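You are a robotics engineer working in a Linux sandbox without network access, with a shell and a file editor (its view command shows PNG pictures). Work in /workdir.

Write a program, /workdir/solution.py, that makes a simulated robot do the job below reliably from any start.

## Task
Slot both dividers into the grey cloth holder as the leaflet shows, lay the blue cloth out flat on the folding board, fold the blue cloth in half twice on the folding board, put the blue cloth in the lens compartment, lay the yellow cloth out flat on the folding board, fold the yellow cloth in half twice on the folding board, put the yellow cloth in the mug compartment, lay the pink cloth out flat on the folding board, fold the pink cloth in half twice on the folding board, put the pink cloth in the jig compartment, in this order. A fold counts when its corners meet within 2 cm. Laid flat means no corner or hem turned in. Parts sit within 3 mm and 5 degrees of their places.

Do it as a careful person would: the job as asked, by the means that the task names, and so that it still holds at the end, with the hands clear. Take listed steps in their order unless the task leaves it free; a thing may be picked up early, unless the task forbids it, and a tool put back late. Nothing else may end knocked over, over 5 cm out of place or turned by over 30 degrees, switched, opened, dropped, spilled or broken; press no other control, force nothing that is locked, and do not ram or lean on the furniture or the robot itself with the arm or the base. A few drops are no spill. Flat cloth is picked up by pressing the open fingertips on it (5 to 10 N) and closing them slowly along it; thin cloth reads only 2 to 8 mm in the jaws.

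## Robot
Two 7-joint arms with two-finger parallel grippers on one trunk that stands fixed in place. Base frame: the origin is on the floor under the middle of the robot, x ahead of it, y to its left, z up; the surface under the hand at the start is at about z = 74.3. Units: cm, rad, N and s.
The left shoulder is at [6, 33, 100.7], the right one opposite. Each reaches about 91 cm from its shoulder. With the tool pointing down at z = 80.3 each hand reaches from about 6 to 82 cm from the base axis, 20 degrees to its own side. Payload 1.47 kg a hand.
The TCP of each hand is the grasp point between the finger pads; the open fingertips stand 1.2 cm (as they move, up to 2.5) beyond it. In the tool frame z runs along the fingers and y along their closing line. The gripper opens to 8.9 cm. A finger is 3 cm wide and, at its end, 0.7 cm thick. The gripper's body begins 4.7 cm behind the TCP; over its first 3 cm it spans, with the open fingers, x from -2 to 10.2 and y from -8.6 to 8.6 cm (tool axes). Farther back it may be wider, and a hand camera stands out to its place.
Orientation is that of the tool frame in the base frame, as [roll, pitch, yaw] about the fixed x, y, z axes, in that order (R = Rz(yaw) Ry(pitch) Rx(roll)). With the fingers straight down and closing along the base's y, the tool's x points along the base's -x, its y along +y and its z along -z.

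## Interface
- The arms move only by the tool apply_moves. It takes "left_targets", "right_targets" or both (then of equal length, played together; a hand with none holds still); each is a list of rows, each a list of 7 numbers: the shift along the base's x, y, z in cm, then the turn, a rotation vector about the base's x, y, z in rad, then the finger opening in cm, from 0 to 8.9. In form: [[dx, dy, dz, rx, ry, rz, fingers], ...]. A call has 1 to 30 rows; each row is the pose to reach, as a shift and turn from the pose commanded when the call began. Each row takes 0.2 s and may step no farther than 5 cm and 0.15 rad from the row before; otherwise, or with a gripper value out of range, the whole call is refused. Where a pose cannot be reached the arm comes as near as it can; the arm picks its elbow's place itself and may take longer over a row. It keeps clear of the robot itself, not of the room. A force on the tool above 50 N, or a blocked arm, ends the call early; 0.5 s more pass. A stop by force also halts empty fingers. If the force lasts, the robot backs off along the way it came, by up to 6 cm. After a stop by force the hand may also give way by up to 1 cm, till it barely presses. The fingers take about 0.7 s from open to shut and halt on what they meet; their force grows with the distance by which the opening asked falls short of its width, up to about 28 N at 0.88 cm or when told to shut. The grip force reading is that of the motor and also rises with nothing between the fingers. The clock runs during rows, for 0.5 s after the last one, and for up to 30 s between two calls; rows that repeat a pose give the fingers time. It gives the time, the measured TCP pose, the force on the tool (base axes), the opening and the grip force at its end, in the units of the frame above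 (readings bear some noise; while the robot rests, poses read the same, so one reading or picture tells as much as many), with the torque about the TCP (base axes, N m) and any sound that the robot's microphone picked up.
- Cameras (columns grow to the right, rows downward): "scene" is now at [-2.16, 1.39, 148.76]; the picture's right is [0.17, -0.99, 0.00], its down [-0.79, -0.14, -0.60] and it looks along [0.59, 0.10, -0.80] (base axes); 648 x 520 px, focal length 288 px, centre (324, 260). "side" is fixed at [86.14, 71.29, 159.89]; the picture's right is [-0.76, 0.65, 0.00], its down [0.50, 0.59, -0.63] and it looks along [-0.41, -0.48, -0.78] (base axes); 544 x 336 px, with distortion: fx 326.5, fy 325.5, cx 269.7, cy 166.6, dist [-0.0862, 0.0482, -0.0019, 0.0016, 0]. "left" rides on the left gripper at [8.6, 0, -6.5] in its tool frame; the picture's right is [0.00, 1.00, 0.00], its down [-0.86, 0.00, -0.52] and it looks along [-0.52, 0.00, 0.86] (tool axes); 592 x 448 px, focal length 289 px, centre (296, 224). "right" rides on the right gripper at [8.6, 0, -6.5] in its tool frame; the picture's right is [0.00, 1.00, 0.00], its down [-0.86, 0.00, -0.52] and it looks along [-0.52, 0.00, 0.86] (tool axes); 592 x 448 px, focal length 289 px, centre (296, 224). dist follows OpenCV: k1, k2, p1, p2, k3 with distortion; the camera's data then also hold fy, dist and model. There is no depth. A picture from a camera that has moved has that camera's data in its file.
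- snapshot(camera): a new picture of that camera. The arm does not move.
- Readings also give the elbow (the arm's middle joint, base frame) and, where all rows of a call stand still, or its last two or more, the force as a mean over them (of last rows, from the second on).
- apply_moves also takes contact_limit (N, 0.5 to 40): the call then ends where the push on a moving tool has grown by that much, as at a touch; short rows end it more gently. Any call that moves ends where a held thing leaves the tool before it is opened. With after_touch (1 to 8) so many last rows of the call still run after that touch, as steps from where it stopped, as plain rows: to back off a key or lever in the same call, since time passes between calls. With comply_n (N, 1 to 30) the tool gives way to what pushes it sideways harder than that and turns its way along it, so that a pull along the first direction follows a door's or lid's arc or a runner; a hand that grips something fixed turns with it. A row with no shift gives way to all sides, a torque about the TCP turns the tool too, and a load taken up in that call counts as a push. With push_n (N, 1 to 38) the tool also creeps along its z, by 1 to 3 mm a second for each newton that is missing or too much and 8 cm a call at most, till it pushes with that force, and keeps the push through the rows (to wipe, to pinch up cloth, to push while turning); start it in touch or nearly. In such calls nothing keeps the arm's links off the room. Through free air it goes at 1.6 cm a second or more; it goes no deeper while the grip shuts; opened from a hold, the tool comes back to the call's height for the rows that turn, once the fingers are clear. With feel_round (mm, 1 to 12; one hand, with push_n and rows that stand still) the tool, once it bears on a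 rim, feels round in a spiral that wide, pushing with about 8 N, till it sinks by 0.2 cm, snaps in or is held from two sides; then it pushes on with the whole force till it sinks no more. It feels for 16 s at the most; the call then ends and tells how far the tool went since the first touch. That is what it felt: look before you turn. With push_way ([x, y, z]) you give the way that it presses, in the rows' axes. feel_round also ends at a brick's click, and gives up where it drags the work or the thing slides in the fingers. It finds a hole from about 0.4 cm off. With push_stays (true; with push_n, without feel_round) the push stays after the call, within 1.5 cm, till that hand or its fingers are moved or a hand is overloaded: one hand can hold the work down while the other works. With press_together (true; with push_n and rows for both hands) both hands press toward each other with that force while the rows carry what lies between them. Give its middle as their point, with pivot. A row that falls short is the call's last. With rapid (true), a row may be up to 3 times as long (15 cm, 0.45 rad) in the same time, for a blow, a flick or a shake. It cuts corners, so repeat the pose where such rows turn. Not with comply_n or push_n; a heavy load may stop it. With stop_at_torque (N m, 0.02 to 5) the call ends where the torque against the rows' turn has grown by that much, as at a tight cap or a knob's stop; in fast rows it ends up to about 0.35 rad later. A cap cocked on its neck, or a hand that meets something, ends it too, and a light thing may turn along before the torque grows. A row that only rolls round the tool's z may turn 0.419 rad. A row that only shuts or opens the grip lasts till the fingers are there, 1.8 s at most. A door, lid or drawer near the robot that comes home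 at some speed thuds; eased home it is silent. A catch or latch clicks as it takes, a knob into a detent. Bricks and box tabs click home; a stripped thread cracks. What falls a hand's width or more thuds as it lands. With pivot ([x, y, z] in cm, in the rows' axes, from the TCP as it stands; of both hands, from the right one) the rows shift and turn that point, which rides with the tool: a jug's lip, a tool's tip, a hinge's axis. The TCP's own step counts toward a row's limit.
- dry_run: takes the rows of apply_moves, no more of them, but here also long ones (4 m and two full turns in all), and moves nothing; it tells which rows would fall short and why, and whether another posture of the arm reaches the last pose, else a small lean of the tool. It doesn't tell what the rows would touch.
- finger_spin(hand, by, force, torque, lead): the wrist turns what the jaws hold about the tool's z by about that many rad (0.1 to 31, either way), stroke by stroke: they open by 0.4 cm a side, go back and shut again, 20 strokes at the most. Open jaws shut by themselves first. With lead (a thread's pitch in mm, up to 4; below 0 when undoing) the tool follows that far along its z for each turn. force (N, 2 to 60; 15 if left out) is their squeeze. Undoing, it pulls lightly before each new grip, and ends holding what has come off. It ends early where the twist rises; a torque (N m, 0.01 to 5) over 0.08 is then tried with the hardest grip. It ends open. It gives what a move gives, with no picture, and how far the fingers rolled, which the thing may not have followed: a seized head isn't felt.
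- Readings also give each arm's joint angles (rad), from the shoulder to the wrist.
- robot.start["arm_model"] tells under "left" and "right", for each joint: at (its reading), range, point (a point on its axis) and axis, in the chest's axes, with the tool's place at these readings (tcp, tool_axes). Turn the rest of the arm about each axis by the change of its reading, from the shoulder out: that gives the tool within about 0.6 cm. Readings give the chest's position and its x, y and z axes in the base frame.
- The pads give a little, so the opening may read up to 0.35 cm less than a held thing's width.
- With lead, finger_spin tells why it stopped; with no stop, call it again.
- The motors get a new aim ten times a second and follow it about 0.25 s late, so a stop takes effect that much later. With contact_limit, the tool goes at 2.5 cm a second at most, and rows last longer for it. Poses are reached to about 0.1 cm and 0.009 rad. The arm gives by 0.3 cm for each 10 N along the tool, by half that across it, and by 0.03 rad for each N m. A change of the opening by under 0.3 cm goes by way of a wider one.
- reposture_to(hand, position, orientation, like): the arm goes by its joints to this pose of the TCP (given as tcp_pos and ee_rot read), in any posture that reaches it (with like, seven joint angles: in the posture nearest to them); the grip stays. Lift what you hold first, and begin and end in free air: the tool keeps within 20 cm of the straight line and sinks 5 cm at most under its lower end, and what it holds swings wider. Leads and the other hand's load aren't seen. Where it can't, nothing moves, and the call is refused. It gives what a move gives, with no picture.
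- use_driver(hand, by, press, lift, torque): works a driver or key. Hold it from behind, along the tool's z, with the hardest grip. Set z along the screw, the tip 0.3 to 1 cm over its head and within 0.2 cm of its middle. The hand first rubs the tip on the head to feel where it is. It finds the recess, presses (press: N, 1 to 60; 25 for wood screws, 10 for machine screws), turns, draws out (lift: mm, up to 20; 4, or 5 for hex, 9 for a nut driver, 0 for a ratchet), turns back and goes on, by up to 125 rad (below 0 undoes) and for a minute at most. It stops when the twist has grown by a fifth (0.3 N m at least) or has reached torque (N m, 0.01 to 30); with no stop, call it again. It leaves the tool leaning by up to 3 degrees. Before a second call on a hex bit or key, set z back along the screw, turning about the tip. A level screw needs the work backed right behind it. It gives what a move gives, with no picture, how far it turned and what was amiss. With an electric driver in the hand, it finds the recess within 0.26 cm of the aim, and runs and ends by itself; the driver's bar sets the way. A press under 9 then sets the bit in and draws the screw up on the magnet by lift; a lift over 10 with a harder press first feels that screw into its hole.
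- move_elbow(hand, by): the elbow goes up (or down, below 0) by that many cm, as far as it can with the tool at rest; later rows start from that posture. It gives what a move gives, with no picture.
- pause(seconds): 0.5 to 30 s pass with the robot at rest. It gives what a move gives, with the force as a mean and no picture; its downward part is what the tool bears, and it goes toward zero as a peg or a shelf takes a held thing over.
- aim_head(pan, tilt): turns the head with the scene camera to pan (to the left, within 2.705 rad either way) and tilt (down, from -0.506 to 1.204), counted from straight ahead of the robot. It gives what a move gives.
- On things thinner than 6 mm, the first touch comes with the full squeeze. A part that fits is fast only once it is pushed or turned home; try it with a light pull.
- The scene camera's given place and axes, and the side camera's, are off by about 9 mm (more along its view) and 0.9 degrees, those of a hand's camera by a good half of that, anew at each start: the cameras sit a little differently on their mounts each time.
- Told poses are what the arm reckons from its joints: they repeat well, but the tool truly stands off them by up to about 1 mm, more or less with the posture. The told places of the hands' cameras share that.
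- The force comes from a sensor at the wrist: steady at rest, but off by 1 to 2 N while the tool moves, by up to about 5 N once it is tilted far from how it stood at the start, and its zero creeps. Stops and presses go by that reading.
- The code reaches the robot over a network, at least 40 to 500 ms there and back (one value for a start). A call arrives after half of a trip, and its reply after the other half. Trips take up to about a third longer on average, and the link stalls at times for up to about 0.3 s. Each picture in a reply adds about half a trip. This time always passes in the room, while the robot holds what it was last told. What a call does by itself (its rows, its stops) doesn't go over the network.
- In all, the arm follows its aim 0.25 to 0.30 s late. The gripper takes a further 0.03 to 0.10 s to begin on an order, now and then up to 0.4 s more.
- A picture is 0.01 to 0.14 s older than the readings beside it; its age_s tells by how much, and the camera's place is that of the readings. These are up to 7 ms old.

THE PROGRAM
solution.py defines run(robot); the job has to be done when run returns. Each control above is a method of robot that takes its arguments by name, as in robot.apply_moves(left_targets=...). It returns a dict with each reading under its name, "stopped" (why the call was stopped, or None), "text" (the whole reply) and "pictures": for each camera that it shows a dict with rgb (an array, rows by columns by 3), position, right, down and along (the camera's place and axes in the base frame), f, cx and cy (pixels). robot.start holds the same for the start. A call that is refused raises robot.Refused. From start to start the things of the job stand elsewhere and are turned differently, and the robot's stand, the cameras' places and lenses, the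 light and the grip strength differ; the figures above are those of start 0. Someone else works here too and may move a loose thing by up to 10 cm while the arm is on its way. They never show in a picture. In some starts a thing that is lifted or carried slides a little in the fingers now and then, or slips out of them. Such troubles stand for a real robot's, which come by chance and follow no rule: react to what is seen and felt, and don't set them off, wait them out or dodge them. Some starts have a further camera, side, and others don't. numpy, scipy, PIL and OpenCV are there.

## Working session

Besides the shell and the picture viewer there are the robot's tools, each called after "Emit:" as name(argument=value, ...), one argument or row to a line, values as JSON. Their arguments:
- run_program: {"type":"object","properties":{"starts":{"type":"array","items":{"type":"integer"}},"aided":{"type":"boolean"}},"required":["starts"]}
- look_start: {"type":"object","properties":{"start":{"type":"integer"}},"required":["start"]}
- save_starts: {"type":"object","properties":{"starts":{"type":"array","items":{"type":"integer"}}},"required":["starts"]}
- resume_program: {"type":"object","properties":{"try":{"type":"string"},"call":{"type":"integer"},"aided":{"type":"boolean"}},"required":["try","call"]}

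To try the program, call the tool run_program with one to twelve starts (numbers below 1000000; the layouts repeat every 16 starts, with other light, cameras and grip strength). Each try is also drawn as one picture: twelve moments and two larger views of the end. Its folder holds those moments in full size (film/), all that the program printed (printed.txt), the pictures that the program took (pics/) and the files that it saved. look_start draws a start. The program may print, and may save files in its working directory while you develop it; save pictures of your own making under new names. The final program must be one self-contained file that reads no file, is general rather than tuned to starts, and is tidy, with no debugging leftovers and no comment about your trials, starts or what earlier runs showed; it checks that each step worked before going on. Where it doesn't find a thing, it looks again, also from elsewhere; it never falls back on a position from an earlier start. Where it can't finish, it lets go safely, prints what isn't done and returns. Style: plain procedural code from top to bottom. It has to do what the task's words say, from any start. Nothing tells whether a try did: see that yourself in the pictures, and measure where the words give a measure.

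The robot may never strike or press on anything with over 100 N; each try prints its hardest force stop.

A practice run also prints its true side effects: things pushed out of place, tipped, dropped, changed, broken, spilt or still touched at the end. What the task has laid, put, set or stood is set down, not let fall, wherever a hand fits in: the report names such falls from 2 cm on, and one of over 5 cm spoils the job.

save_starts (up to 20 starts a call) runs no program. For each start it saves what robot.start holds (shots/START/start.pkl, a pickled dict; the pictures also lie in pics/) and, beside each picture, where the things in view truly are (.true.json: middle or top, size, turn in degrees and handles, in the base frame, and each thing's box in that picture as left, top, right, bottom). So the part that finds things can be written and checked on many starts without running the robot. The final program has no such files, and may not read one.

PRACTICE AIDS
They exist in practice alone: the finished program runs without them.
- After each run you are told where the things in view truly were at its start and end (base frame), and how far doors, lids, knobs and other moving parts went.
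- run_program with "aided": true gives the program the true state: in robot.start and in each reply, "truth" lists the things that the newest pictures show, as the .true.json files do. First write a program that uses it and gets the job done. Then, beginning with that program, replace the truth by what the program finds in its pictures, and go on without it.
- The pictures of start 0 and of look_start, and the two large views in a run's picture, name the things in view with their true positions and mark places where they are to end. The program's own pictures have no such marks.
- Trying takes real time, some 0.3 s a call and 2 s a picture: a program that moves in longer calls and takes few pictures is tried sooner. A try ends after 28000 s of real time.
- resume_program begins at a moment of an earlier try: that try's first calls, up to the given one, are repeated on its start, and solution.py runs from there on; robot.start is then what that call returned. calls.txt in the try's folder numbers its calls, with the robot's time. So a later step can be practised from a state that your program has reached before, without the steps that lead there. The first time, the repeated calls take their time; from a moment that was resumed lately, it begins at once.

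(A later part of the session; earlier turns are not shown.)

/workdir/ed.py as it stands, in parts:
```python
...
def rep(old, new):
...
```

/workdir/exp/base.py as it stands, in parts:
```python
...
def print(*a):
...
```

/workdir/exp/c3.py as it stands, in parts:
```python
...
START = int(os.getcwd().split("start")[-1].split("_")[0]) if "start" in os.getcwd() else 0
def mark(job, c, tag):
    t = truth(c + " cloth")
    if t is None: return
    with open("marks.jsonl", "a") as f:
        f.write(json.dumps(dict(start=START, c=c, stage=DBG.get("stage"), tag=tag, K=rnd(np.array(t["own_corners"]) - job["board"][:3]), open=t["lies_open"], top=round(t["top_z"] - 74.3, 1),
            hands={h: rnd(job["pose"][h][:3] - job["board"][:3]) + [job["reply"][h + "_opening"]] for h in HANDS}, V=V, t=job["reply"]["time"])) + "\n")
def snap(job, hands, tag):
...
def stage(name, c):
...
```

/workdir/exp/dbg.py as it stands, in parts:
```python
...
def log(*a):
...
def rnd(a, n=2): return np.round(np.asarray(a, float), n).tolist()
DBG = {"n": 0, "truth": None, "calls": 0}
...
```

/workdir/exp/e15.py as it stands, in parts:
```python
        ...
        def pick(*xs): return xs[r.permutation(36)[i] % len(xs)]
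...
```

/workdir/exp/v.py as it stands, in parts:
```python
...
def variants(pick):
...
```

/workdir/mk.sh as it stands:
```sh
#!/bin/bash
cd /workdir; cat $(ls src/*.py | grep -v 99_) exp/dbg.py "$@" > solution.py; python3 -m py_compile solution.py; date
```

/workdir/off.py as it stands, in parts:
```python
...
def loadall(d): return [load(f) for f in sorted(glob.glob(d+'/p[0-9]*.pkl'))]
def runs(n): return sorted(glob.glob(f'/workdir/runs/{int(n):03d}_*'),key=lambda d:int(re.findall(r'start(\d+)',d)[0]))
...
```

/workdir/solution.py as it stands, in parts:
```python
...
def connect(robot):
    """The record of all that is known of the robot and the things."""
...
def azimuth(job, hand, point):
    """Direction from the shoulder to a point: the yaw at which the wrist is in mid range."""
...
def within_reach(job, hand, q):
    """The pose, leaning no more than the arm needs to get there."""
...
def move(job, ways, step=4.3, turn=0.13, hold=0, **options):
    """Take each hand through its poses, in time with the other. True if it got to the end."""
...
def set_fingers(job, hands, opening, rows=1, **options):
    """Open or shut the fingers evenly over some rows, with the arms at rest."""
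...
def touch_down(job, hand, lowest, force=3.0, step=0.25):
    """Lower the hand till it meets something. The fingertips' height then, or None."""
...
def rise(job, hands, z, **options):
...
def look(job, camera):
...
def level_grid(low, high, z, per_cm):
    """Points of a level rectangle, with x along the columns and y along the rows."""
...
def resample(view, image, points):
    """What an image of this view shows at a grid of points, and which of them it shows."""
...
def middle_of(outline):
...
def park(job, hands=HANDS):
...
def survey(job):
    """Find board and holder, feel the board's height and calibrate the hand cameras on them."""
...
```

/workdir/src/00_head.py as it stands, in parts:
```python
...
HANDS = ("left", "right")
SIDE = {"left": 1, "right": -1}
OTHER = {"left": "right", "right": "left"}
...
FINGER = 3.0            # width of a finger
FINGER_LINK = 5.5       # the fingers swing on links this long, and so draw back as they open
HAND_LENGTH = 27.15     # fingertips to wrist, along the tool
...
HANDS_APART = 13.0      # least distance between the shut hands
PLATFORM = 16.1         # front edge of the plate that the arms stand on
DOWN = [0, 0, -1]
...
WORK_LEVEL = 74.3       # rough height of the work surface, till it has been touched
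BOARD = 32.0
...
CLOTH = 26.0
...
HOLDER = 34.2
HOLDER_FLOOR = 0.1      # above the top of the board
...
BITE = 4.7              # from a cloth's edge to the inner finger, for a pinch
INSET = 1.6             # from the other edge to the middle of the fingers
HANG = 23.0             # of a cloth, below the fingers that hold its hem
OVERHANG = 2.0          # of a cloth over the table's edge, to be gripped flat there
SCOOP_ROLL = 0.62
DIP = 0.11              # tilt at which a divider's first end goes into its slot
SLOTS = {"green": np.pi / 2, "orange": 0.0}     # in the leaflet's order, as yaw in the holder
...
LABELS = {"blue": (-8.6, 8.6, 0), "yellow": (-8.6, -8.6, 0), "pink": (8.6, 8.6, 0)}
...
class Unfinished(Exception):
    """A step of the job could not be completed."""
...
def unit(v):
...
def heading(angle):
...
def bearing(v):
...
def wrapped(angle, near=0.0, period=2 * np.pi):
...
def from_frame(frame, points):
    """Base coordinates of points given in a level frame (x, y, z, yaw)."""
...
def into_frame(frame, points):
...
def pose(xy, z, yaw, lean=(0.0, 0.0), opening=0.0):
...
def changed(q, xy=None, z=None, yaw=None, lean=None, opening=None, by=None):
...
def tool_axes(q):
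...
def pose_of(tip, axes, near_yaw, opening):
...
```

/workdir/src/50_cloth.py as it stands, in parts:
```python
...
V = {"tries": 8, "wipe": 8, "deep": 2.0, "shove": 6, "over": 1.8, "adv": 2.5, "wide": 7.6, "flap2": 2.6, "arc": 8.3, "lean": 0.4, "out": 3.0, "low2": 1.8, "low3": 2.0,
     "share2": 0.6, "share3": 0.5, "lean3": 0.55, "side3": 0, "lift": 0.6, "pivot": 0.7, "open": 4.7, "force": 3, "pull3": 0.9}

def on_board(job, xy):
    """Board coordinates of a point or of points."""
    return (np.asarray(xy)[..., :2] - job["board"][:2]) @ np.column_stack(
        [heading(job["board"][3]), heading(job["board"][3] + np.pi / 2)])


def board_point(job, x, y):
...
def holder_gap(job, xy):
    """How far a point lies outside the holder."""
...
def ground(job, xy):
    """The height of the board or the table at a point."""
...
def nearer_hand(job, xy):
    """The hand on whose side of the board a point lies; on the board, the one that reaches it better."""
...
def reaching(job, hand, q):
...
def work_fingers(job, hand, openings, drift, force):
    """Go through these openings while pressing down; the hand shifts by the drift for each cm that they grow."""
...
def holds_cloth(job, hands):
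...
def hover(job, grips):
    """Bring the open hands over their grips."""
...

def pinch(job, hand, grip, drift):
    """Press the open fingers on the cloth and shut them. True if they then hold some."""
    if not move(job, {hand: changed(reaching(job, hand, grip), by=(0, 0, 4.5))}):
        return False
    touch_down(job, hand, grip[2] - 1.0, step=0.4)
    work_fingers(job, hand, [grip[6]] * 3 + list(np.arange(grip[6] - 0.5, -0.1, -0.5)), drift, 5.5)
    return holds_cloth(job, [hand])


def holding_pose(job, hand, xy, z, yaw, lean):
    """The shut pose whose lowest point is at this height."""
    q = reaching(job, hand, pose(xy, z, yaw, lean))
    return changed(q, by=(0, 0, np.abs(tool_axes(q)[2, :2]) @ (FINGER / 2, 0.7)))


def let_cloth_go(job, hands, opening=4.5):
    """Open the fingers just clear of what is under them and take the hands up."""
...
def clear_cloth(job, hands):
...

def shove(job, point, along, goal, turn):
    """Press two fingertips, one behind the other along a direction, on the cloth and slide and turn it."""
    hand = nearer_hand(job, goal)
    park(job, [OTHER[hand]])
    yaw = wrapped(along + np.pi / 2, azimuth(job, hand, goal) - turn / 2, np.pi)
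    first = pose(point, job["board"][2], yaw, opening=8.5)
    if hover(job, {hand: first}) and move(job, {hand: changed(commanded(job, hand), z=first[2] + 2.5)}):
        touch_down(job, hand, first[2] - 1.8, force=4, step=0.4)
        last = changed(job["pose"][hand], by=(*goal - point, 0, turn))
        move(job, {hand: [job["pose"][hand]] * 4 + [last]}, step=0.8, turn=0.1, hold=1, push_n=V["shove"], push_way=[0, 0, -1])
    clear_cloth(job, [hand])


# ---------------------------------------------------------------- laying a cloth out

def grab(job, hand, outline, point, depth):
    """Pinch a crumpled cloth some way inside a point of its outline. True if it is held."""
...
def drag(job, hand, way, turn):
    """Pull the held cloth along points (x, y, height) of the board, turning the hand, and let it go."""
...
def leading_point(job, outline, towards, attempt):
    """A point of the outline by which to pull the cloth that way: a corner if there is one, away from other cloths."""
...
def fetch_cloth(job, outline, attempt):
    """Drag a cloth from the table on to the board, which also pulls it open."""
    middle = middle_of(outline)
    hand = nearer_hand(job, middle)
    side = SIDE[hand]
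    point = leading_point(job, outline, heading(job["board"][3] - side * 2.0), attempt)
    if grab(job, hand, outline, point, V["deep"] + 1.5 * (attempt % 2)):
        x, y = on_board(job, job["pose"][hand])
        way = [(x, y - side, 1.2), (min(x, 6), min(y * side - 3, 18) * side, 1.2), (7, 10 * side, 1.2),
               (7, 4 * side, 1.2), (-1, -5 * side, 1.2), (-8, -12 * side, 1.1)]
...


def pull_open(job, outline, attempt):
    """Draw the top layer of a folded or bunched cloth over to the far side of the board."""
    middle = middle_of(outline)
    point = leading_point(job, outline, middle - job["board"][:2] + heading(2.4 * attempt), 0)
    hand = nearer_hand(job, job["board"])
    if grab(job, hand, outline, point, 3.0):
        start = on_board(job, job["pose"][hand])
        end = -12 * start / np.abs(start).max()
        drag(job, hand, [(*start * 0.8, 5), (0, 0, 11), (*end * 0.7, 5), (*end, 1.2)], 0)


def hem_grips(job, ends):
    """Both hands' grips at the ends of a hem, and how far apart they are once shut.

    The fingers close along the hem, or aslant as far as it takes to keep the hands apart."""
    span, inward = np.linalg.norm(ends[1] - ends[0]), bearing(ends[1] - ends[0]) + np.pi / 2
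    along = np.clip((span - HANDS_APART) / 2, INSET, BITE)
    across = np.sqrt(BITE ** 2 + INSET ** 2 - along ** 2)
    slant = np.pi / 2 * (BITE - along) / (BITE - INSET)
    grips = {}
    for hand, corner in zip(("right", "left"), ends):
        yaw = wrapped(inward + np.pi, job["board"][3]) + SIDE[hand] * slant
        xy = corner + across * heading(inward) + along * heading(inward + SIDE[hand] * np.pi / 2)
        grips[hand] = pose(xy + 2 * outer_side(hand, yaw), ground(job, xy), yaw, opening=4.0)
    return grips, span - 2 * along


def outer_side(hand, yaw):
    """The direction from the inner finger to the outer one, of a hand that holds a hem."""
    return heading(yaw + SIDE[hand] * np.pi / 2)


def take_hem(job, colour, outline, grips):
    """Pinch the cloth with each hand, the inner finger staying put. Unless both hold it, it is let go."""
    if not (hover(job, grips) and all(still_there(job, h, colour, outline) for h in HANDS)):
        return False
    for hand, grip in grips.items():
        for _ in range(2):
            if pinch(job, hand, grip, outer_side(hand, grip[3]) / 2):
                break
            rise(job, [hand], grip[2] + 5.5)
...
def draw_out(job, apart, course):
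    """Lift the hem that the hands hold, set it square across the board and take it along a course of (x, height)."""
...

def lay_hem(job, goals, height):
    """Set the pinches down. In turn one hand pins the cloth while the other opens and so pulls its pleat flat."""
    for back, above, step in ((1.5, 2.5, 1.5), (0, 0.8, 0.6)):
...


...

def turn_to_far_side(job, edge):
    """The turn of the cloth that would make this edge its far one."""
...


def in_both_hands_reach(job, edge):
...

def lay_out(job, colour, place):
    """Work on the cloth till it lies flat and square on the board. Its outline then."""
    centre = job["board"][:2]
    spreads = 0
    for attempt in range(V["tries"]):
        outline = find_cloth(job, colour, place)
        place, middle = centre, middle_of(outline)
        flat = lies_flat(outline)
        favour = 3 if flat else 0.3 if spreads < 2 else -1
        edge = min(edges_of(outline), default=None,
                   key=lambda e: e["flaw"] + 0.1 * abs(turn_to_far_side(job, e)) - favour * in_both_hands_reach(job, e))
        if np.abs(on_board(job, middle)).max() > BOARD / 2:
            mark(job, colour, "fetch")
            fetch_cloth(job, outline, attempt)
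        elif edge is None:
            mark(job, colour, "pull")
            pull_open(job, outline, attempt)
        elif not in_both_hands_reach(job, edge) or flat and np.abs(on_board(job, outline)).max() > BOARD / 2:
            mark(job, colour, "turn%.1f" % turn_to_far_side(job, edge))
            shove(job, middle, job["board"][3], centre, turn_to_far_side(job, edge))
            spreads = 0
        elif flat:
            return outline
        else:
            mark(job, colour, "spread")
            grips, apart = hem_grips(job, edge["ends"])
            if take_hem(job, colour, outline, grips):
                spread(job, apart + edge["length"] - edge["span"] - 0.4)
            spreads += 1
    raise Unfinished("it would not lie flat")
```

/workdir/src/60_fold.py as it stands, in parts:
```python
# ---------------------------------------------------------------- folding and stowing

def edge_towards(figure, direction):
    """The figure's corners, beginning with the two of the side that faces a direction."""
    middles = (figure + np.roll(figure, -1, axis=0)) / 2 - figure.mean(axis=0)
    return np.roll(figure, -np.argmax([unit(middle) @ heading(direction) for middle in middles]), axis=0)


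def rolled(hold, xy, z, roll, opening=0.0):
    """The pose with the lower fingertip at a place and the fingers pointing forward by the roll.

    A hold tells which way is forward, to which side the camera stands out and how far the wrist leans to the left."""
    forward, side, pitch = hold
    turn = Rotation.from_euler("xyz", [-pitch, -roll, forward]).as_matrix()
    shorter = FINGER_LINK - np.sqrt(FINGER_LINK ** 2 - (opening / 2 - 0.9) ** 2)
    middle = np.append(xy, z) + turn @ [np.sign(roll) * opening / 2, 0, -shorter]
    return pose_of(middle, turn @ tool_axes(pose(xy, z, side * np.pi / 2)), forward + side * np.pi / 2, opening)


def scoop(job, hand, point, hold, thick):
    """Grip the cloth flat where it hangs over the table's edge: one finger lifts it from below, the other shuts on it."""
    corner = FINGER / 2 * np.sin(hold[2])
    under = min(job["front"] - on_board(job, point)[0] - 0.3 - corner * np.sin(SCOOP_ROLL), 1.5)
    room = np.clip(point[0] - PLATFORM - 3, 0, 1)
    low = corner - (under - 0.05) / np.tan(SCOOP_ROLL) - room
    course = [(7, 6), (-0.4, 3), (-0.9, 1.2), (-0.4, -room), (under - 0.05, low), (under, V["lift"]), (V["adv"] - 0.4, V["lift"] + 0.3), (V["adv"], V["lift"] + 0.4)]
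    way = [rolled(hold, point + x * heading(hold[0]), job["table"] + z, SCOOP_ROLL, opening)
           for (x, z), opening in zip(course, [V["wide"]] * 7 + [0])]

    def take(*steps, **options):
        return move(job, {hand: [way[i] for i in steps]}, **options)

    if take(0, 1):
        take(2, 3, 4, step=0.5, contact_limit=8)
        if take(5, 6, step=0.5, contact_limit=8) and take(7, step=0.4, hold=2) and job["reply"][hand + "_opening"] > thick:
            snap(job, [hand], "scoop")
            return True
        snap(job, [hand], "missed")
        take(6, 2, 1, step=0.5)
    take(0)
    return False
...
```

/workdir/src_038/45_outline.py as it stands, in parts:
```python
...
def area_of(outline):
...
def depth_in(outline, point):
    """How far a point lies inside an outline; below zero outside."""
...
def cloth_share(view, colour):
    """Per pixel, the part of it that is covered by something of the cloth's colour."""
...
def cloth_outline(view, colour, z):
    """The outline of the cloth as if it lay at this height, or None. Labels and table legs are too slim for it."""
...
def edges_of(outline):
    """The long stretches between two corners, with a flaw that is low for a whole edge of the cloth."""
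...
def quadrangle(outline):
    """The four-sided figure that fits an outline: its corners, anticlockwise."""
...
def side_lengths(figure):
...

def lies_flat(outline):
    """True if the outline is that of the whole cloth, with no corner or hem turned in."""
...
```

```bash
cd /workdir && cp -r src src_040 && cat ed.py && python3 - <<'E'
import re
s=open('src/50_cloth.py').read()
a=s.index('V = {'); b=s.index('def on_board')
s=s[:a]+'V = {"wipe": 8, "trail": 0.8, "again": 1, "force": 3, "share3": 0.7, "pivot": 0.2, "pat3": 1}  #D\n\n\n'+s[b:]
a=s.index('def pinch('); b=s.index('def holding_pose')
s=s[:a]+'''def pinch(job, hand, grip, drift):
    """Press the open fingers on the cloth and shut them. True if they then hold some."""
    above = 4.5 if holder_gap(job, grip) > 2 else 8
    if not move(job, {hand: changed(reaching(job, hand, grip), by=(0, 0, above))}):
        return False
    touch_down(job, hand, grip[2] - 1.0, step=0.4)
    work_fingers(job, hand, [grip[6]] * 3 + list(np.arange(grip[6] - 0.5, -0.1, -0.5)), drift, 5.5)
    return holds_cloth(job, [hand])


'''+s[b:]
a=s.index('def shove('); b=s.index('# ---------------------------------------------------------------- laying')
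s=s[:a]+'''def slide(job, ways):
    """Press the fingertips on the cloth at their first poses and slide it along through the others."""
    ways = {h: [reaching(job, h, q) for q in way] for h, way in ways.items()}
    park(job, [h for h in HANDS if h not in ways])
    if hover(job, {h: way[0] for h, way in ways.items()}) and move(
            job, {h: changed(way[0], by=(0, 0, 2.5)) for h, way in ways.items()}):
        for hand, way in ways.items():
            touch_down(job, hand, way[0][2] - 1.8, force=4, step=0.4)
        ways = {h: [changed(q, z=job["pose"][h][2]) for q in way[:1] * 3 + way] for h, way in ways.items()}
        move(job, ways, step=1.0, turn=0.1, hold=1, push_n=6, push_way=DOWN)
    clear_cloth(job, ways)


def shove(job, point, along, goal, turn):
    """Slide and turn the cloth under one hand, with its open fingertips one behind the other along a direction."""
    hand = nearer_hand(job, goal)
    yaw = wrapped(along + np.pi / 2, azimuth(job, hand, goal) - turn / 2, np.pi)
    first = pose(point, job["board"][2], yaw, opening=8.5)
    slide(job, {hand: [first, changed(first, xy=goal, yaw=yaw + turn)]})


def room_on(job, outline, direction):
    """How far one can go from the middle of the cloth while staying well on it and on the board."""
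    middle = middle_of(outline)
    return next(r for r in np.arange(0, BOARD, 0.5) if depth_in(outline, middle + r * direction) < 2.5
                or np.abs(on_board(job, middle + r * direction)).max() > BOARD / 2 - 1.5)


def swivel(job, outline, turn):
    """Turn the cloth and bring it to the middle of the board, under both hands if there is room for them."""
    centre, parts = job["board"][:2], int(abs(turn) / 1.9) + 1
    turn /= parts
    for _ in range(parts):
        middle = middle_of(outline)
        yaws = job["board"][3] - turn / 2 + (0.95 - abs(turn) / 2) * np.linspace(-1, 1, 7)
        yaw = max(yaws, key=lambda a: sum(room_on(job, outline, outer_side(h, a)) for h in HANDS))
        room = {h: min(room_on(job, outline, outer_side(h, yaw)), 12) for h in HANDS}
        if sum(room.values()) < HANDS_APART + 2:
            shove(job, middle, yaw + np.pi / 2, centre, turn)
        else:
            slide(job, {h: [pose(middle + t * (centre - middle) + room[h] * outer_side(h, yaw + t * turn),
                                 job["board"][2], yaw + t * turn) for t in np.linspace(0, 1, 13)] for h in HANDS})
        outline = centre + (outline - middle) @ np.array([heading(turn), heading(turn + np.pi / 2)])


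'''+s[b:]
s=s.replace('V["deep"]','2.0')
a=s.index('def pull_open('); b=s.index('def hem_grips')
s=s[:a]+'''def pull_open(job, outline, attempt):
    """Draw a corner of a bunched cloth out as far as the board allows, having made room for that."""
    middle = middle_of(outline)
    point = leading_point(job, outline, heading(2.4 * attempt), 0)
    way = on_board(job, point) - on_board(job, middle)
    end = 12 * way / np.abs(way).max()
    shift = board_point(job, *-0.45 * end) - middle
    shove(job, middle, bearing(point - middle), middle + shift, 0)
    hand = nearer_hand(job, job["board"])
    if grab(job, hand, outline + shift, point + shift, 2.0):
        start = on_board(job, job["pose"][hand])
        drag(job, hand, [(*start, 3), (*(start + end) / 2, 6), (*end, 1.2)], 0)


def wall_gap(job, xy):
    """How far a point is from the holder's walls and dividers."""
    local = np.abs(into_frame(job["holder"], [*xy, 0])[:2])
    return max(holder_gap(job, xy), min(*local, *HOLDER / 2 - local))


def shake_out(job, outline, height):
    """Lift a folded cloth by its top layer, so that it falls open, and lay it on the board towards the robot."""
    middle = middle_of(outline)
    choice = [middle + share * (point - middle) for point in outline[::40] for share in (0, 0.3, 0.6)]
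    xy = max(choice, key=lambda p: min(wall_gap(job, p), 6) + min(depth_in(outline, p), 2.5) + 0.01 * on_board(job, p)[0]
             - 0.01 * abs(on_board(job, p)[1] - on_board(job, middle)[1]))
    hand = nearer_hand(job, xy)
    yaw = max(job["holder"][3] + np.array([0, np.pi / 2]),
              key=lambda a: min(wall_gap(job, xy + 3 * outer_side(h, a)) for h in HANDS))
    grip = pose(xy, ground(job, xy), wrapped(yaw, azimuth(job, hand, xy), np.pi), opening=4.5)
    park(job, [OTHER[hand]])
    if hover(job, {hand: grip}) and pinch(job, hand, grip, (0, 0)):
        x, y = on_board(job, xy)
        top = [(x - 2, y, height * 0.7), (x - 8, y, height)] if height < HANG else [(x, y, height + 5), (10, 0, height + 5), (10, 0, height - 3)]
        drag(job, hand, top + [(-13, 0, 1.5)], 0)
    else:
        let_cloth_go(job, [hand])


'''+s[b:]
a=s.index('def lay_hem('); b=s.index('def turn_to_far_side')
s=s[:a]+'''def pull_pleat(job, hand, first):
    """Open the fingers on the cloth, the inner one staying put, and ease off so that it doesn't snap back."""
    openings = [first] * 3 + list(np.arange(first, 4.65, 0.35)) + [4.6, 4.2]
    work_fingers(job, hand, openings, outer_side(hand, job["pose"][hand][3]) / 2, V["force"])


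def lay_hem(job, middle, yaw, apart, height):
    """Set the pinches down with their flaps trailing outward. In turn one hand pins the cloth, the other flattens it."""
    course = (0, 1.5, 2.5, 1.5), (0, 0.3, 1.4, 0.7), (V["trail"], 0, 0.5, 0.4), (0, 0, 0.35, 0.4)
    for inward, back, above, step in course:
        places = {h: middle + (apart / 2 - inward) * outer_side(h, yaw) - back * heading(yaw) for h in HANDS}
        yaws = {h: job["pose"][h][3] + yaw - np.mean([job["pose"][g][3] for g in HANDS]) for h in HANDS}
        move(job, {h: holding_pose(job, h, places[h], job["board"][2] + height + above, yaws[h],
                                   -0.03 * outer_side(h, yaws[h])) for h in HANDS}, step=step)
    mark(job, DBG["colour"], "held")  #D
    for hand in HANDS:
        touch_down(job, hand, job["table"] - 0.3)
    for hand in HANDS:
        set_fingers(job, [OTHER[hand]], job["opening"][OTHER[hand]], 3, push_n=9, push_way=DOWN, push_stays=True)
        pull_pleat(job, hand, 0.7)
        mark(job, DBG["colour"], "pull " + hand)  #D
        if height and V["again"]:
            lifted = changed(job["pose"][hand], by=(0, 0, 1.6))
            closer = changed(lifted, by=-0.8 * outer_side(hand, lifted[3]), opening=2.6)
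            move(job, {hand: [lifted, lifted, closer, closer, changed(closer, by=(0, 0, -1.3))]}, step=0.8)
            touch_down(job, hand, job["table"] - 0.3, force=2)
            pull_pleat(job, hand, 2.6)
    mark(job, DBG["colour"], "open")  #D
    clear_cloth(job, HANDS)


def spread(job, apart):
    """Let the held cloth hang, wipe its lower end up over the table's edge and draw it out flat over the board."""
    front, end = job["front"], CLOTH / 2 - 3
    draw_out(job, apart, [(-6, HANG + 5), (front + 0.5, HANG + 4), (front + 0.5, HANG - V["wipe"]), (front + 7, HANG - V["wipe"]),
                          (front + 13, HANG - 6), (end - 5, 6)])
    lay_hem(job, board_point(job, end, 0), job["board"][3], apart, 0)


'''+s[b:]
a=s.index('def lay_out(')
s=s[:a]+'''def lay_out(job, colour, place):
    """Work on the cloth till it lies flat and square on the board. Its outline then."""
    spreads, turned = 0, False
    for attempt in range(20):
        outline = find_cloth(job, colour, place)
        place, middle, flat = job["board"][:2], middle_of(outline), lies_flat(outline)
        favour = 3 if flat else 0.7 if turned else (0.2, 0.1, -1)[min(spreads, 2)]
        edge = min(edges_of(outline), default=None,
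                   key=lambda e: e["flaw"] + 0.05 * abs(turn_to_far_side(job, e)) - favour * in_both_hands_reach(job, e))
        turned = False
        if holder_gap(job, middle) < 2 or lies_double(outline) and attempt % 4 != 3:
            mark(job, colour, "unfold")  #D
            shake_out(job, outline, HANG + 3)
        elif np.abs(on_board(job, middle)).max() > BOARD / 2:
            mark(job, colour, "fetch")  #D
            fetch_cloth(job, outline, attempt)
        elif edge is None:
            mark(job, colour, "pull")  #D
            pull_open(job, outline, attempt)
        elif not in_both_hands_reach(job, edge) or flat and np.abs(on_board(job, outline)).max() > BOARD / 2:
            mark(job, colour, "turn%.1f" % turn_to_far_side(job, edge))  #D
            swivel(job, outline, turn_to_far_side(job, edge))
            spreads, turned = 0, True
        elif flat:
            mark(job, colour, "end")  #D
            return outline
        else:
            mark(job, colour, "spread")  #D
            grips, apart = hem_grips(job, edge["ends"])
            if take_hem(job, colour, outline, grips):
                spread(job, apart + edge["length"] - edge["span"] - 0.4)
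            spreads += 1
    raise Unfinished("it would not lie flat")


'''
open('src/50_cloth.py','w').write(s)

s=open('src/45_outline.py').read()
a=s.index('def lies_flat')
s=s[:a]+'''def fills(outline, sides, slack):
    """True if the outline is that of a rectangle with these two sides, or one that is shorter by up to the slack."""
    figure = quadrangle(outline)
    missing = max(-depth_in(outline, corner) for corner in figure)
    spare = np.sort(side_lengths(figure)) - np.repeat(sorted(sides), 2)
    return (area_of(outline) > np.prod(np.subtract(sides, 0.58 * slack)) and missing < 1.1
            and -slack < spare.min() and spare.max() < 1.3)


def lies_flat(outline):
    """True if the outline is that of the whole cloth, with no corner or hem turned in."""
    return fills(outline, (CLOTH, CLOTH), 2.3)


def lies_double(outline):
    """True if the outline is that of a cloth folded along its weave rather than crumpled."""
    short, long = sorted(cv2.minAreaRect(outline.astype(np.float32))[1])
    return short < 0.64 * CLOTH and area_of(outline) > 0.8 * short * long


'''
open('src/45_outline.py','w').write(s)

open('src/60_fold.py','w').write('''# ---------------------------------------------------------------- folding and stowing

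def edge_towards(figure, direction):
    """The figure's corners, beginning with the two of the side that faces a direction."""
    middles = (figure + np.roll(figure, -1, axis=0)) / 2 - figure.mean(axis=0)
    return np.roll(figure, -np.argmax([unit(middle) @ heading(direction) for middle in middles]), axis=0)


def corner_in_view(job, hand, colour, guess, outward):
    """The tip of the corner that points that way near a place, or else the middle of the board."""
    view = look(job, hand)
    points = level_grid(guess - 7, guess + 7, job["board"][2] + 0.4, 10)
    covered = cv2.medianBlur(resample(view, cloth_share(view, colour), points)[0], 3) > 0.5
    found = points[covered, :2]
    return found[(found @ heading(outward)).argmax()] if len(found) else job["board"][:2]


def fold_once(job, colour, outline):
    """Lift the flat cloth by its far corners, lay its lower half down and bring those corners back on to its end.

    Gives the outline of the strip, or None if the fold did not come out well."""
    forward, apart = job["board"][3], CLOTH - 2 * BITE - 0.4
    grips, _ = hem_grips(job, edge_towards(quadrangle(outline), forward)[:2])
    if not take_hem(job, colour, outline, grips):
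        return None
    draw_out(job, apart, [(4, HANG + 4), (15, HANG + 4), (15, HANG + 1), (7, HANG - 4), (-8, 7), (-5, 10.5), (-2, 10), (1, 6)])
    left, right = (corner_in_view(job, h, colour, board_point(job, 7, SIDE[h] * CLOTH / 2), forward + SIDE[h] * np.pi / 4)
                   for h in HANDS)
    V.update(seen_left=rnd(left - job["board"][:2]), seen_right=rnd(right - job["board"][:2])); mark(job, colour, "servo")  #D
    slack, yaw = max(CLOTH - np.linalg.norm(left - right), 0), wrapped(bearing(left - right) - np.pi / 2, forward)
    if slack > 2.6 or abs(yaw - forward) > 0.14 or not holds_cloth(job, HANDS):
        spread(job, apart)
        return None
    x, y = on_board(job, (left + right) / 2)
    y -= 0.7 * np.clip(y, -slack / 2, slack / 2)        # a wave in the lower hem is on the side that falls short
    lay_hem(job, board_point(job, x, y) - INSET * heading(yaw), yaw, apart, 0.25)
    outline = find_cloth(job, colour, job["board"][:2], 38, 0.4)
    V["fig"] = rnd(on_board(job, quadrangle(outline))); mark(job, colour, "end")  #D
    if fills(outline, (CLOTH, CLOTH / 2), 2.2):
        return outline
    shake_out(job, outline, 11)
    return None


def rolled(hold, xy, z, roll, opening=0.0):
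    """The pose with the lower fingertip at a place and the fingers pointing forward by the roll.

    A hold tells which way is forward, to which side the camera stands out and how far the wrist leans to the left."""
    forward, side, pitch = hold
    turn = Rotation.from_euler("xyz", [-pitch, -roll, forward]).as_matrix()
    shorter = FINGER_LINK - np.sqrt(FINGER_LINK ** 2 - (opening / 2 - 0.9) ** 2)
    middle = np.append(xy, z) + turn @ [np.sign(roll) * opening / 2, 0, -shorter]
    return pose_of(middle, turn @ tool_axes(pose(xy, z, side * np.pi / 2)), forward + side * np.pi / 2, opening)


def scoop(job, hand, point, hold, layers):
    """Grip the cloth flat where it hangs over the table's edge: one finger lifts it from below, the other shuts on it."""
    corner = FINGER / 2 * np.sin(hold[2])
    under = min(job["front"] - on_board(job, point)[0] - 0.3 - corner * np.sin(SCOOP_ROLL), 1.5)
    room = np.clip(point[0] - PLATFORM - 3, 0, 1)
    low = corner - (under - 0.05) / np.tan(SCOOP_ROLL) - room
    course = [(7, 6), (-0.4, 3), (-0.9, 1.2), (-0.4, -room), (under - 0.05, low), (under, 0.6),
              (SCOOP_DEPTH - 0.4, 0.9), (SCOOP_DEPTH, 1.0)]
    way = [rolled(hold, point + x * heading(hold[0]), job["table"] + z, SCOOP_ROLL, opening)
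           for (x, z), opening in zip(course, [7.6] * 7 + [0])]

    def take(*steps, **options):
        return move(job, {hand: [way[i] for i in steps]}, **options)

    park(job, [OTHER[hand]])
    if take(0, 1):
        take(2, 3, 4, step=0.5, contact_limit=8)
        if take(5, 6, step=0.5, contact_limit=8) and take(7, step=0.4, hold=2):
            snap(job, [hand], "scoop"); mark(job, DBG["colour"], "pinched")  #D
            if 0.075 * layers < job["reply"][hand + "_opening"] < 0.3 + 0.16 * layers:
                return True
        take(6, 2, 1, step=0.5)
    take(0)
    return False


def grip_at_edge(job, hand, colour, outline, aside, share, hold, layers):
    """Turn the cloth's right side to the robot, slide it out over the table's edge and grip it at a share of its length.

    Gives the cloth's corners, with the two that droop reckoned from the far ones, or None."""
    a, b, c, d = edge_towards(quadrangle(outline), job["board"][3] - np.pi / 2)
    left, right = np.linalg.norm(a - d), np.linalg.norm(b - c)
    lengthwise = layers == 2
    inside = 12.0 if lengthwise else 6.8
    goal = board_point(job, job["front"] - OVERHANG + inside, aside)
    for _ in range(6):
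        outward = bearing(a + b - c - d) if lengthwise else bearing(c - d) - np.pi / 2
        turn = wrapped(job["board"][3] + np.pi - outward)
        point = (a + b) / 2 - inside * heading(outward)
        log("@edge", rnd(turn), rnd(goal - point), rnd(on_board(job, [a, b, c, d]), 1))  #D
        if abs(turn) > 0.05 * layers or np.any(np.abs(on_board(job, goal) - on_board(job, point)) > (0.35, 1.5)):
            shove(job, point, outward + (not lengthwise) * np.pi / 2, goal, turn)
        elif V.update(fig=rnd(on_board(job, [a, b, c, d]))) or mark(job, colour, "ready"): pass  #D
        elif scoop(job, hand, a + share * (b - a), hold, layers):
            return a, b, c, d
        outline = find_cloth(job, colour, goal + (left / 2 - inside) * heading(job["board"][3]), 42, 0.2 * layers)
        mark(job, colour, "shoved")  #D
        a, b, c, d = edge_towards(quadrangle(outline), job["board"][3] + np.pi)
        if max(abs(np.linalg.norm(a - d) - left), abs(np.linalg.norm(b - c) - right)) > 3.5:
            break
        a, b = d + left * unit(a - d), c + right * unit(b - c)
    return None


def carry(job, hand, way, step, hold=0):
    """Move the hand with the cloth in it. If that is lost on the way, the hand opens and goes up."""
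    move(job, {hand: way}, step=step, hold=hold)
    if holds_cloth(job, [hand]):
        return True
    let_cloth_go(job, [hand])
    return False


def slip_out(job, hand, goal, hold, z, roll, travel):
    """Raise the upper finger and draw the lower one out from under the edge."""
    back = -np.sign(roll) * heading(hold[0])
    mark(job, DBG["colour"], "held"); snap(job, [hand], "held")  #D
    move(job, {hand: rolled(hold, goal, z, roll, 2.4)}, step=0.3, hold=2)
    move(job, {hand: [rolled(hold, goal + travel * back, z + 0.3, roll * 0.7, 2.4),
                      rolled(hold, goal + (travel + 0.4) * back, z + 5, roll * 0.5, 2.4)]}, step=0.8)
    mark(job, DBG["colour"], "out")  #D


def pat(job, hand, point, outward):
    """Press the edge of a cloth down with the shut fingers, coming from inside so that it can't turn in."""
    yaw = job["pose"][hand][3]
    course = [(4.5, 7), (4.5, 3.4), (2.2, 2.4), (1.5, 1.5)]
    move(job, {hand: [holding_pose(job, hand, point - x * heading(outward), job["board"][2] + z, yaw, (0, 0))
                      for x, z in course]}, step=1.5)
    touch_down(job, hand, job["board"][2], step=0.4)
    mark(job, DBG["colour"], "pat")  #D
    clear_cloth(job, [hand])


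def midline(job):
    """Where the robot's middle lies across the board."""
    return on_board(job, np.mean(list(job["shoulder"].values()), axis=0))[1]


def fold_again(job, colour, outline):
    """Take one end of the strip at the table's edge and lay it on the other end. The outline then, or None."""
    forward, ahead = job["board"][3], heading(job["board"][3])
    aside = np.clip(midline(job) + 8, -8, 8)
    hold = forward, -1, np.arcsin(np.clip((midline(job) - aside - 8) / HAND_LENGTH, 0, 0.6))
    share, low, roll = 0.55, 1.8, -0.4
    figure = grip_at_edge(job, "left", colour, outline, aside, share, hold, 2)
    if figure is None:
        return None
    a, b, c, d = figure
    point = a + share * (b - a)
    start = point + SCOOP_DEPTH * ahead
    goal = c + (point - b) - (FLAP + 1.5 * (point - b) @ ahead) * ahead
    arc = [rolled(hold, start + (goal - start) * (t / 2 + (1 - np.cos(np.pi * t)) / 4),
                  job["board"][2] + 0.9 + (low - 0.9) * t + 8.3 * np.sin(np.pi * t), SCOOP_ROLL + t * (roll - SCOOP_ROLL))
           for t in np.linspace(0, 1, 13)[1:]]
    if not carry(job, "left", arc, 1.6):
        return None
    slip_out(job, "left", goal, hold, job["board"][2] + low, roll, 3.0)
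    pat(job, "left", c + 1.7 * unit(d - c), forward)
    outline = find_cloth(job, colour, (c + d) / 2 - CLOTH / 4 * ahead, 30, 0.8)
    V["fig"] = rnd(on_board(job, quadrangle(outline))); mark(job, colour, "end")  #D
    return outline if fills(outline, (CLOTH / 2 + 0.5, CLOTH / 2 + 0.5), 2.8) else None


def stow(job, colour, outline):
    """Take the folded cloth by its hems, tip it up, and tip it down again in its compartment. True if it lies there."""
    forward, centre = job["board"][3], from_frame(job["holder"], LABELS[colour])[:2]
    floor = job["board"][2] + HOLDER_FLOOR
    aside = min(max(midline(job) - 3, -8), midline(job) + 8) if midline(job) < 12 else midline(job) - 10
    hold, share, hang, low, roll = (forward, 1, 0), V["share3"], CLOTH / 2 - 3, 1.2, 0.55
    figure = grip_at_edge(job, "right", colour, outline, aside, share, hold, 4)
    if figure is None:
        return False
    point = figure[0] + share * (figure[1] - figure[0])
    angles = np.linspace(0, np.pi / 2, 6)
    up = [rolled(hold, point + (SCOOP_DEPTH + 0.9 * hang * (1 - np.cos(t))) * heading(forward),
                 floor + 1 + hang * np.sin(t), SCOOP_ROLL - V["pivot"] * t) for t in angles[1:]]
    cramped = np.linalg.norm(centre - job["shoulder"]["right"][:2]) < 50 or centre[0] < PLATFORM + 30
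    hold = wrapped(job["holder"][3], forward, np.pi / 2) - cramped * np.pi / 2, 1, 0
    ahead, left = heading(hold[0]), heading(hold[0] + np.pi / 2)
    goal = centre - 2.8 * ahead + (0.5 - share) * hang * left
    down = [rolled(hold, goal + 0.9 * hang * (1 - np.cos(t)) * ahead, floor + low + (hang + 1 - low) * np.sin(t),
                   roll - V["pivot"] * t) for t in angles[::-1]]
    down = [within_reach(job, "right", q) for q in [changed(down[0], by=(*-3 * ahead, z)) for z in (9, 2.5)] + down]
    if not (carry(job, "right", up + [changed(up[-1], by=(0, 0, 9))], 1.6) and carry(job, "right", down[:1], 2.5, 2)
            and not mark(job, colour, "up")  #D
            and carry(job, "right", down[1:], 1.2)):
        return False
    slip_out(job, "right", goal, hold, floor + low, roll, 2.2)
    if V["pat3"]:
        pat(job, "right", centre - 6.2 * ahead - 4.6 * left, hold[0] + np.pi)
    outline = find_cloth(job, colour, centre, 30, 0.8)
    V["fig"] = rnd(on_board(job, quadrangle(outline))); mark(job, colour, "end")  #D
    return np.linalg.norm(middle_of(outline) - centre) < 2.5 and 0.2 < area_of(outline) / CLOTH ** 2 < 0.33


''')
s=open('src/00_head.py').read()
s=s.replace('OVERHANG = 2.0 ','OVERHANG = 1.8 ').replace('SCOOP_ROLL = 0.62\n','SCOOP_ROLL = 0.62       # of the hand that grips it there\nSCOOP_DEPTH = 2.5       # from the cloth\'s edge to those fingertips\nFLAP = 3.4              # how far beyond the fingertips that edge falls when they let it go\n')
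open('src/00_head.py','w').write(s)
open('src/99_run.py','w').write('''# ---------------------------------------------------------------- the job

def put_away(job, colour):
    """Lay a cloth out, fold it twice and stow it. After a step that did not come out well, begin it anew."""
    place = None
    for _ in range(6):
        DBG["round"] = _; variants(job, colour, _); stage("L", colour)  #D
        outline = lay_out(job, colour, place)
        place = job["board"][:2]
        stage("F1", colour)  #D
        outline = fold_once(job, colour, outline)
        stage("F2", colour)  #D
        if outline is not None:
            outline = fold_again(job, colour, outline)
        stage("S", colour)  #D
        if outline is not None and stow(job, colour, outline):
            return
    raise Unfinished("its folds would not come out well")


def let_all_go(job):
    """Set down whatever a hand still holds, open the fingers and take the hands up."""
    for hand in HANDS:
        if job["opening"][hand] == 0 and job["reply"][hand + "_opening"] > 0.02:
            touch_down(job, hand, WORK_LEVEL + 1.5, step=0.5)
        set_fingers(job, [hand], max(job["opening"][hand], 2.4), 3)
        rise(job, [hand], WORK_LEVEL + 20, step=2)


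def run(robot):
    job = connect(robot)
    steps = [(f"slot the {colour} divider", slot_divider, colour) for colour in SLOTS]
    steps += [(f"lay out, fold and stow the {colour} cloth", put_away, colour) for colour in LABELS]
    try:
        survey(job)
        while steps:
            _, step, colour = steps[0]
            step(job, colour)
            steps.pop(0)
        park(job)
    except (Unfinished, robot.Refused) as trouble:
        log("@FAIL", trouble)  #D
        let_all_go(job)
        print(f"Stopped, as {trouble}. Not done: " + "; ".join(text for text, _, _ in steps))
''')
d=open('exp/c3.py').read()
d=d.replace('dict(start=START, c=c,','dict(start=START, c=c, round=DBG.get("round", 0), call=DBG["calls"], pic=DBG["n"],')
open('exp/c3.py','w').write(d)
open('exp/e19.py','w').write('''def variants(job, colour, n):
    if job["reply"]["time"] > 1250: raise Unfinished("time")
    r = np.random.RandomState(START * 100 + 10 * list(LABELS).index(colour) + n); pick = lambda *xs: xs[r.randint(len(xs))]
    V.update(trail=pick(0, 0.8, 0.8), again=pick(0, 1), force=pick(2.5, 3.5), share3=pick(0.65, 0.75), pivot=pick(0, 0.3), pat3=1)
    DBG["joints"] = 1
_find_cloth = find_cloth
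def find_cloth(job, *a):
    if job["reply"]["time"] > 1400: raise Unfinished("time")
    return _find_cloth(job, *a)
''')
open('mk.sh','w').write('''#!/bin/bash
cd /workdir; cat src/*.py exp/dbg.py "$@" > solution.py; python3 -m py_compile solution.py; python3 undefined.py solution.py; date
''')
open('undefined.py','w').write('''import ast,sys,builtins
t=ast.parse(open(sys.argv[1]).read()); D=set(dir(builtins)); U=set(); T=set()
for n in ast.walk(t):
    if isinstance(n,(ast.FunctionDef,ast.ClassDef)): D.add(n.name)
    elif isinstance(n,ast.arg): D.add(n.arg)
    elif isinstance(n,ast.alias): D.add((n.asname or n.name).split('.')[0])
    elif isinstance(n,ast.ExceptHandler): D.add(n.name)
    elif isinstance(n,ast.Name): (U if isinstance(n.ctx,ast.Load) else D).add(n.id)
for n in t.body:
    if isinstance(n,ast.FunctionDef): T.add(n.name)
    if isinstance(n,ast.Assign) and isinstance(n.targets[0],ast.Name): T.add(n.targets[0].id)
print('undefined',U-D,'unused',T-U-{'run'})
''')
E
./mk.sh exp/c3.py exp/e19.py; cat > t5.py <<'E'
from off import *
import json
for n in sys.argv[1:]:
  for d in runs(n):
    s=d[-7:]
    for p in loadall(d):
        if p['camera']=='scene' or p['position'][2]<74.3+26 or not re.match('(L|F1|F2|S.?) ',p['tag'] or ''): continue
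        c=p['tag'].split()[1]; o=cloth_outline(p,c,74.3+{'L':.2,'F1':.4}.get(p['tag'].split()[0],.8))
        if o is None or p['tag'][0]=='S': continue
        s+=' %s:%.2f%s'%(p['tag'].split()[0],area_of(o)/676,'f'*int(lies_flat(o))+'d'*int(lies_double(o))+'s'*int(fills(o,(26,13),2.2))+'p'*int(fills(o,(13.5,13.5),2.8)))
    print(s)
E
python3 t5.py 40; python3 t5.py 38 | tr ' ' '\n' | grep "L:.*d" | tr '\n' ' '
```

```text
import re,glob
def sub(name, new):
    for path in glob.glob('/workdir/src/*.py'):
        s=open(path).read()
        m=re.search(r'^def '+name+r'\(.*?(?=^def |^# -----|\Z)', s, re.S|re.M)
        if m:
            open(path,'w').write(s[:m.start()]+(new.strip('\n')+'\n\n\n' if new.strip() else '')+s[m.end():]); return
    raise KeyError(name)
def rep(old, new):
    hits=[p for p in glob.glob('/workdir/src/*.py') for _ in range(open(p).read().count(old))]
    assert len(hits)==1,(old,hits)
    s=open(hits[0]).read(); open(hits[0],'w').write(s.replace(old,new))
undefined set() unused {'traced', '_photo', 'force_on', 'layout', 'closeup'}
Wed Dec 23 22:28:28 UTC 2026
_start0 L:0.44 L:0.57 L:0.70 L:0.71 L:0.75 L:0.91 L:0.94f F1:0.48ds F2:0.46ds F2:0.24dp
_start1 L:0.49 L:0.86 L:0.86 L:0.94f F1:0.47ds F2:0.46ds F2:0.45ds F2:0.24dp
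_start2 L:0.41 L:0.75 L:0.80 L:0.95f F1:0.47ds F2:0.45ds F2:0.24dp
_start4 L:0.46 L:0.89 L:0.77 L:0.77 L:0.85 L:0.91 L:0.83 L:0.70 F1:0.49ds F2:0.47ds F2:0.25dp
_start5 L:0.40 L:0.71 L:0.94f F1:0.48ds F2:0.46ds F2:0.24dp
_start6 L:0.46 L:0.73 L:0.80 L:0.95f F1:0.48ds F2:0.46ds F2:0.25dp
_start7 L:0.40 L:0.85 L:0.70 L:0.73 L:0.70 L:0.64 L:0.68 L:0.73 F1:0.41d F2:0.41d F2:0.30
_start9 L:0.43 L:0.74 L:0.95f F1:0.49ds F2:0.48ds F2:0.26dp
start10 L:0.49 L:0.64 L:0.64 L:0.93f F1:0.47ds F2:0.46ds F2:0.25dp
start13 L:0.48 L:0.73 L:0.78 L:0.74 L:0.88 L:0.86 L:0.86 L:0.94f F1:0.48ds F2:0.47ds F2:0.47ds F2:0.24dp
start14 L:0.43 L:0.83 L:0.83 L:0.94f F1:0.48ds F2:0.46ds F2:0.24dp
start15 L:0.45 L:0.87 L:0.79 L:0.82 L:0.85 L:0.82 L:0.82 L:0.77 F1:0.40d F2:0.38d F2:0.38d F2:0.22dp
```

```bash
cd /workdir && python3 - <<'E'
from ed import *
rep('''        if holder_gap(job, middle) < 2 or lies_double(outline) and attempt % 4 != 3:
            mark(job, colour, "unfold")  #D
            shake_out(job, outline, HANG + 3)
        elif np.abs(on_board(job, middle)).max() > BOARD / 2:
            mark(job, colour, "fetch")  #D
            fetch_cloth(job, outline, attempt)
''','''        if np.abs(on_board(job, middle)).max() > BOARD / 2 and holder_gap(job, middle) > 2:
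            mark(job, colour, "fetch")  #D
            fetch_cloth(job, outline, attempt)
        elif holder_gap(job, middle) <= 2 or lies_double(outline) and attempt % 4 != 3:
            mark(job, colour, "unfold")  #D
            shake_out(job, outline, HANG + 3)
''')
E
./mk.sh exp/c3.py exp/e19.py
```

```text
undefined set() unused {'layout', 'traced', '_photo', 'closeup', 'force_on'}
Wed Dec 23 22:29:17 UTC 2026
```

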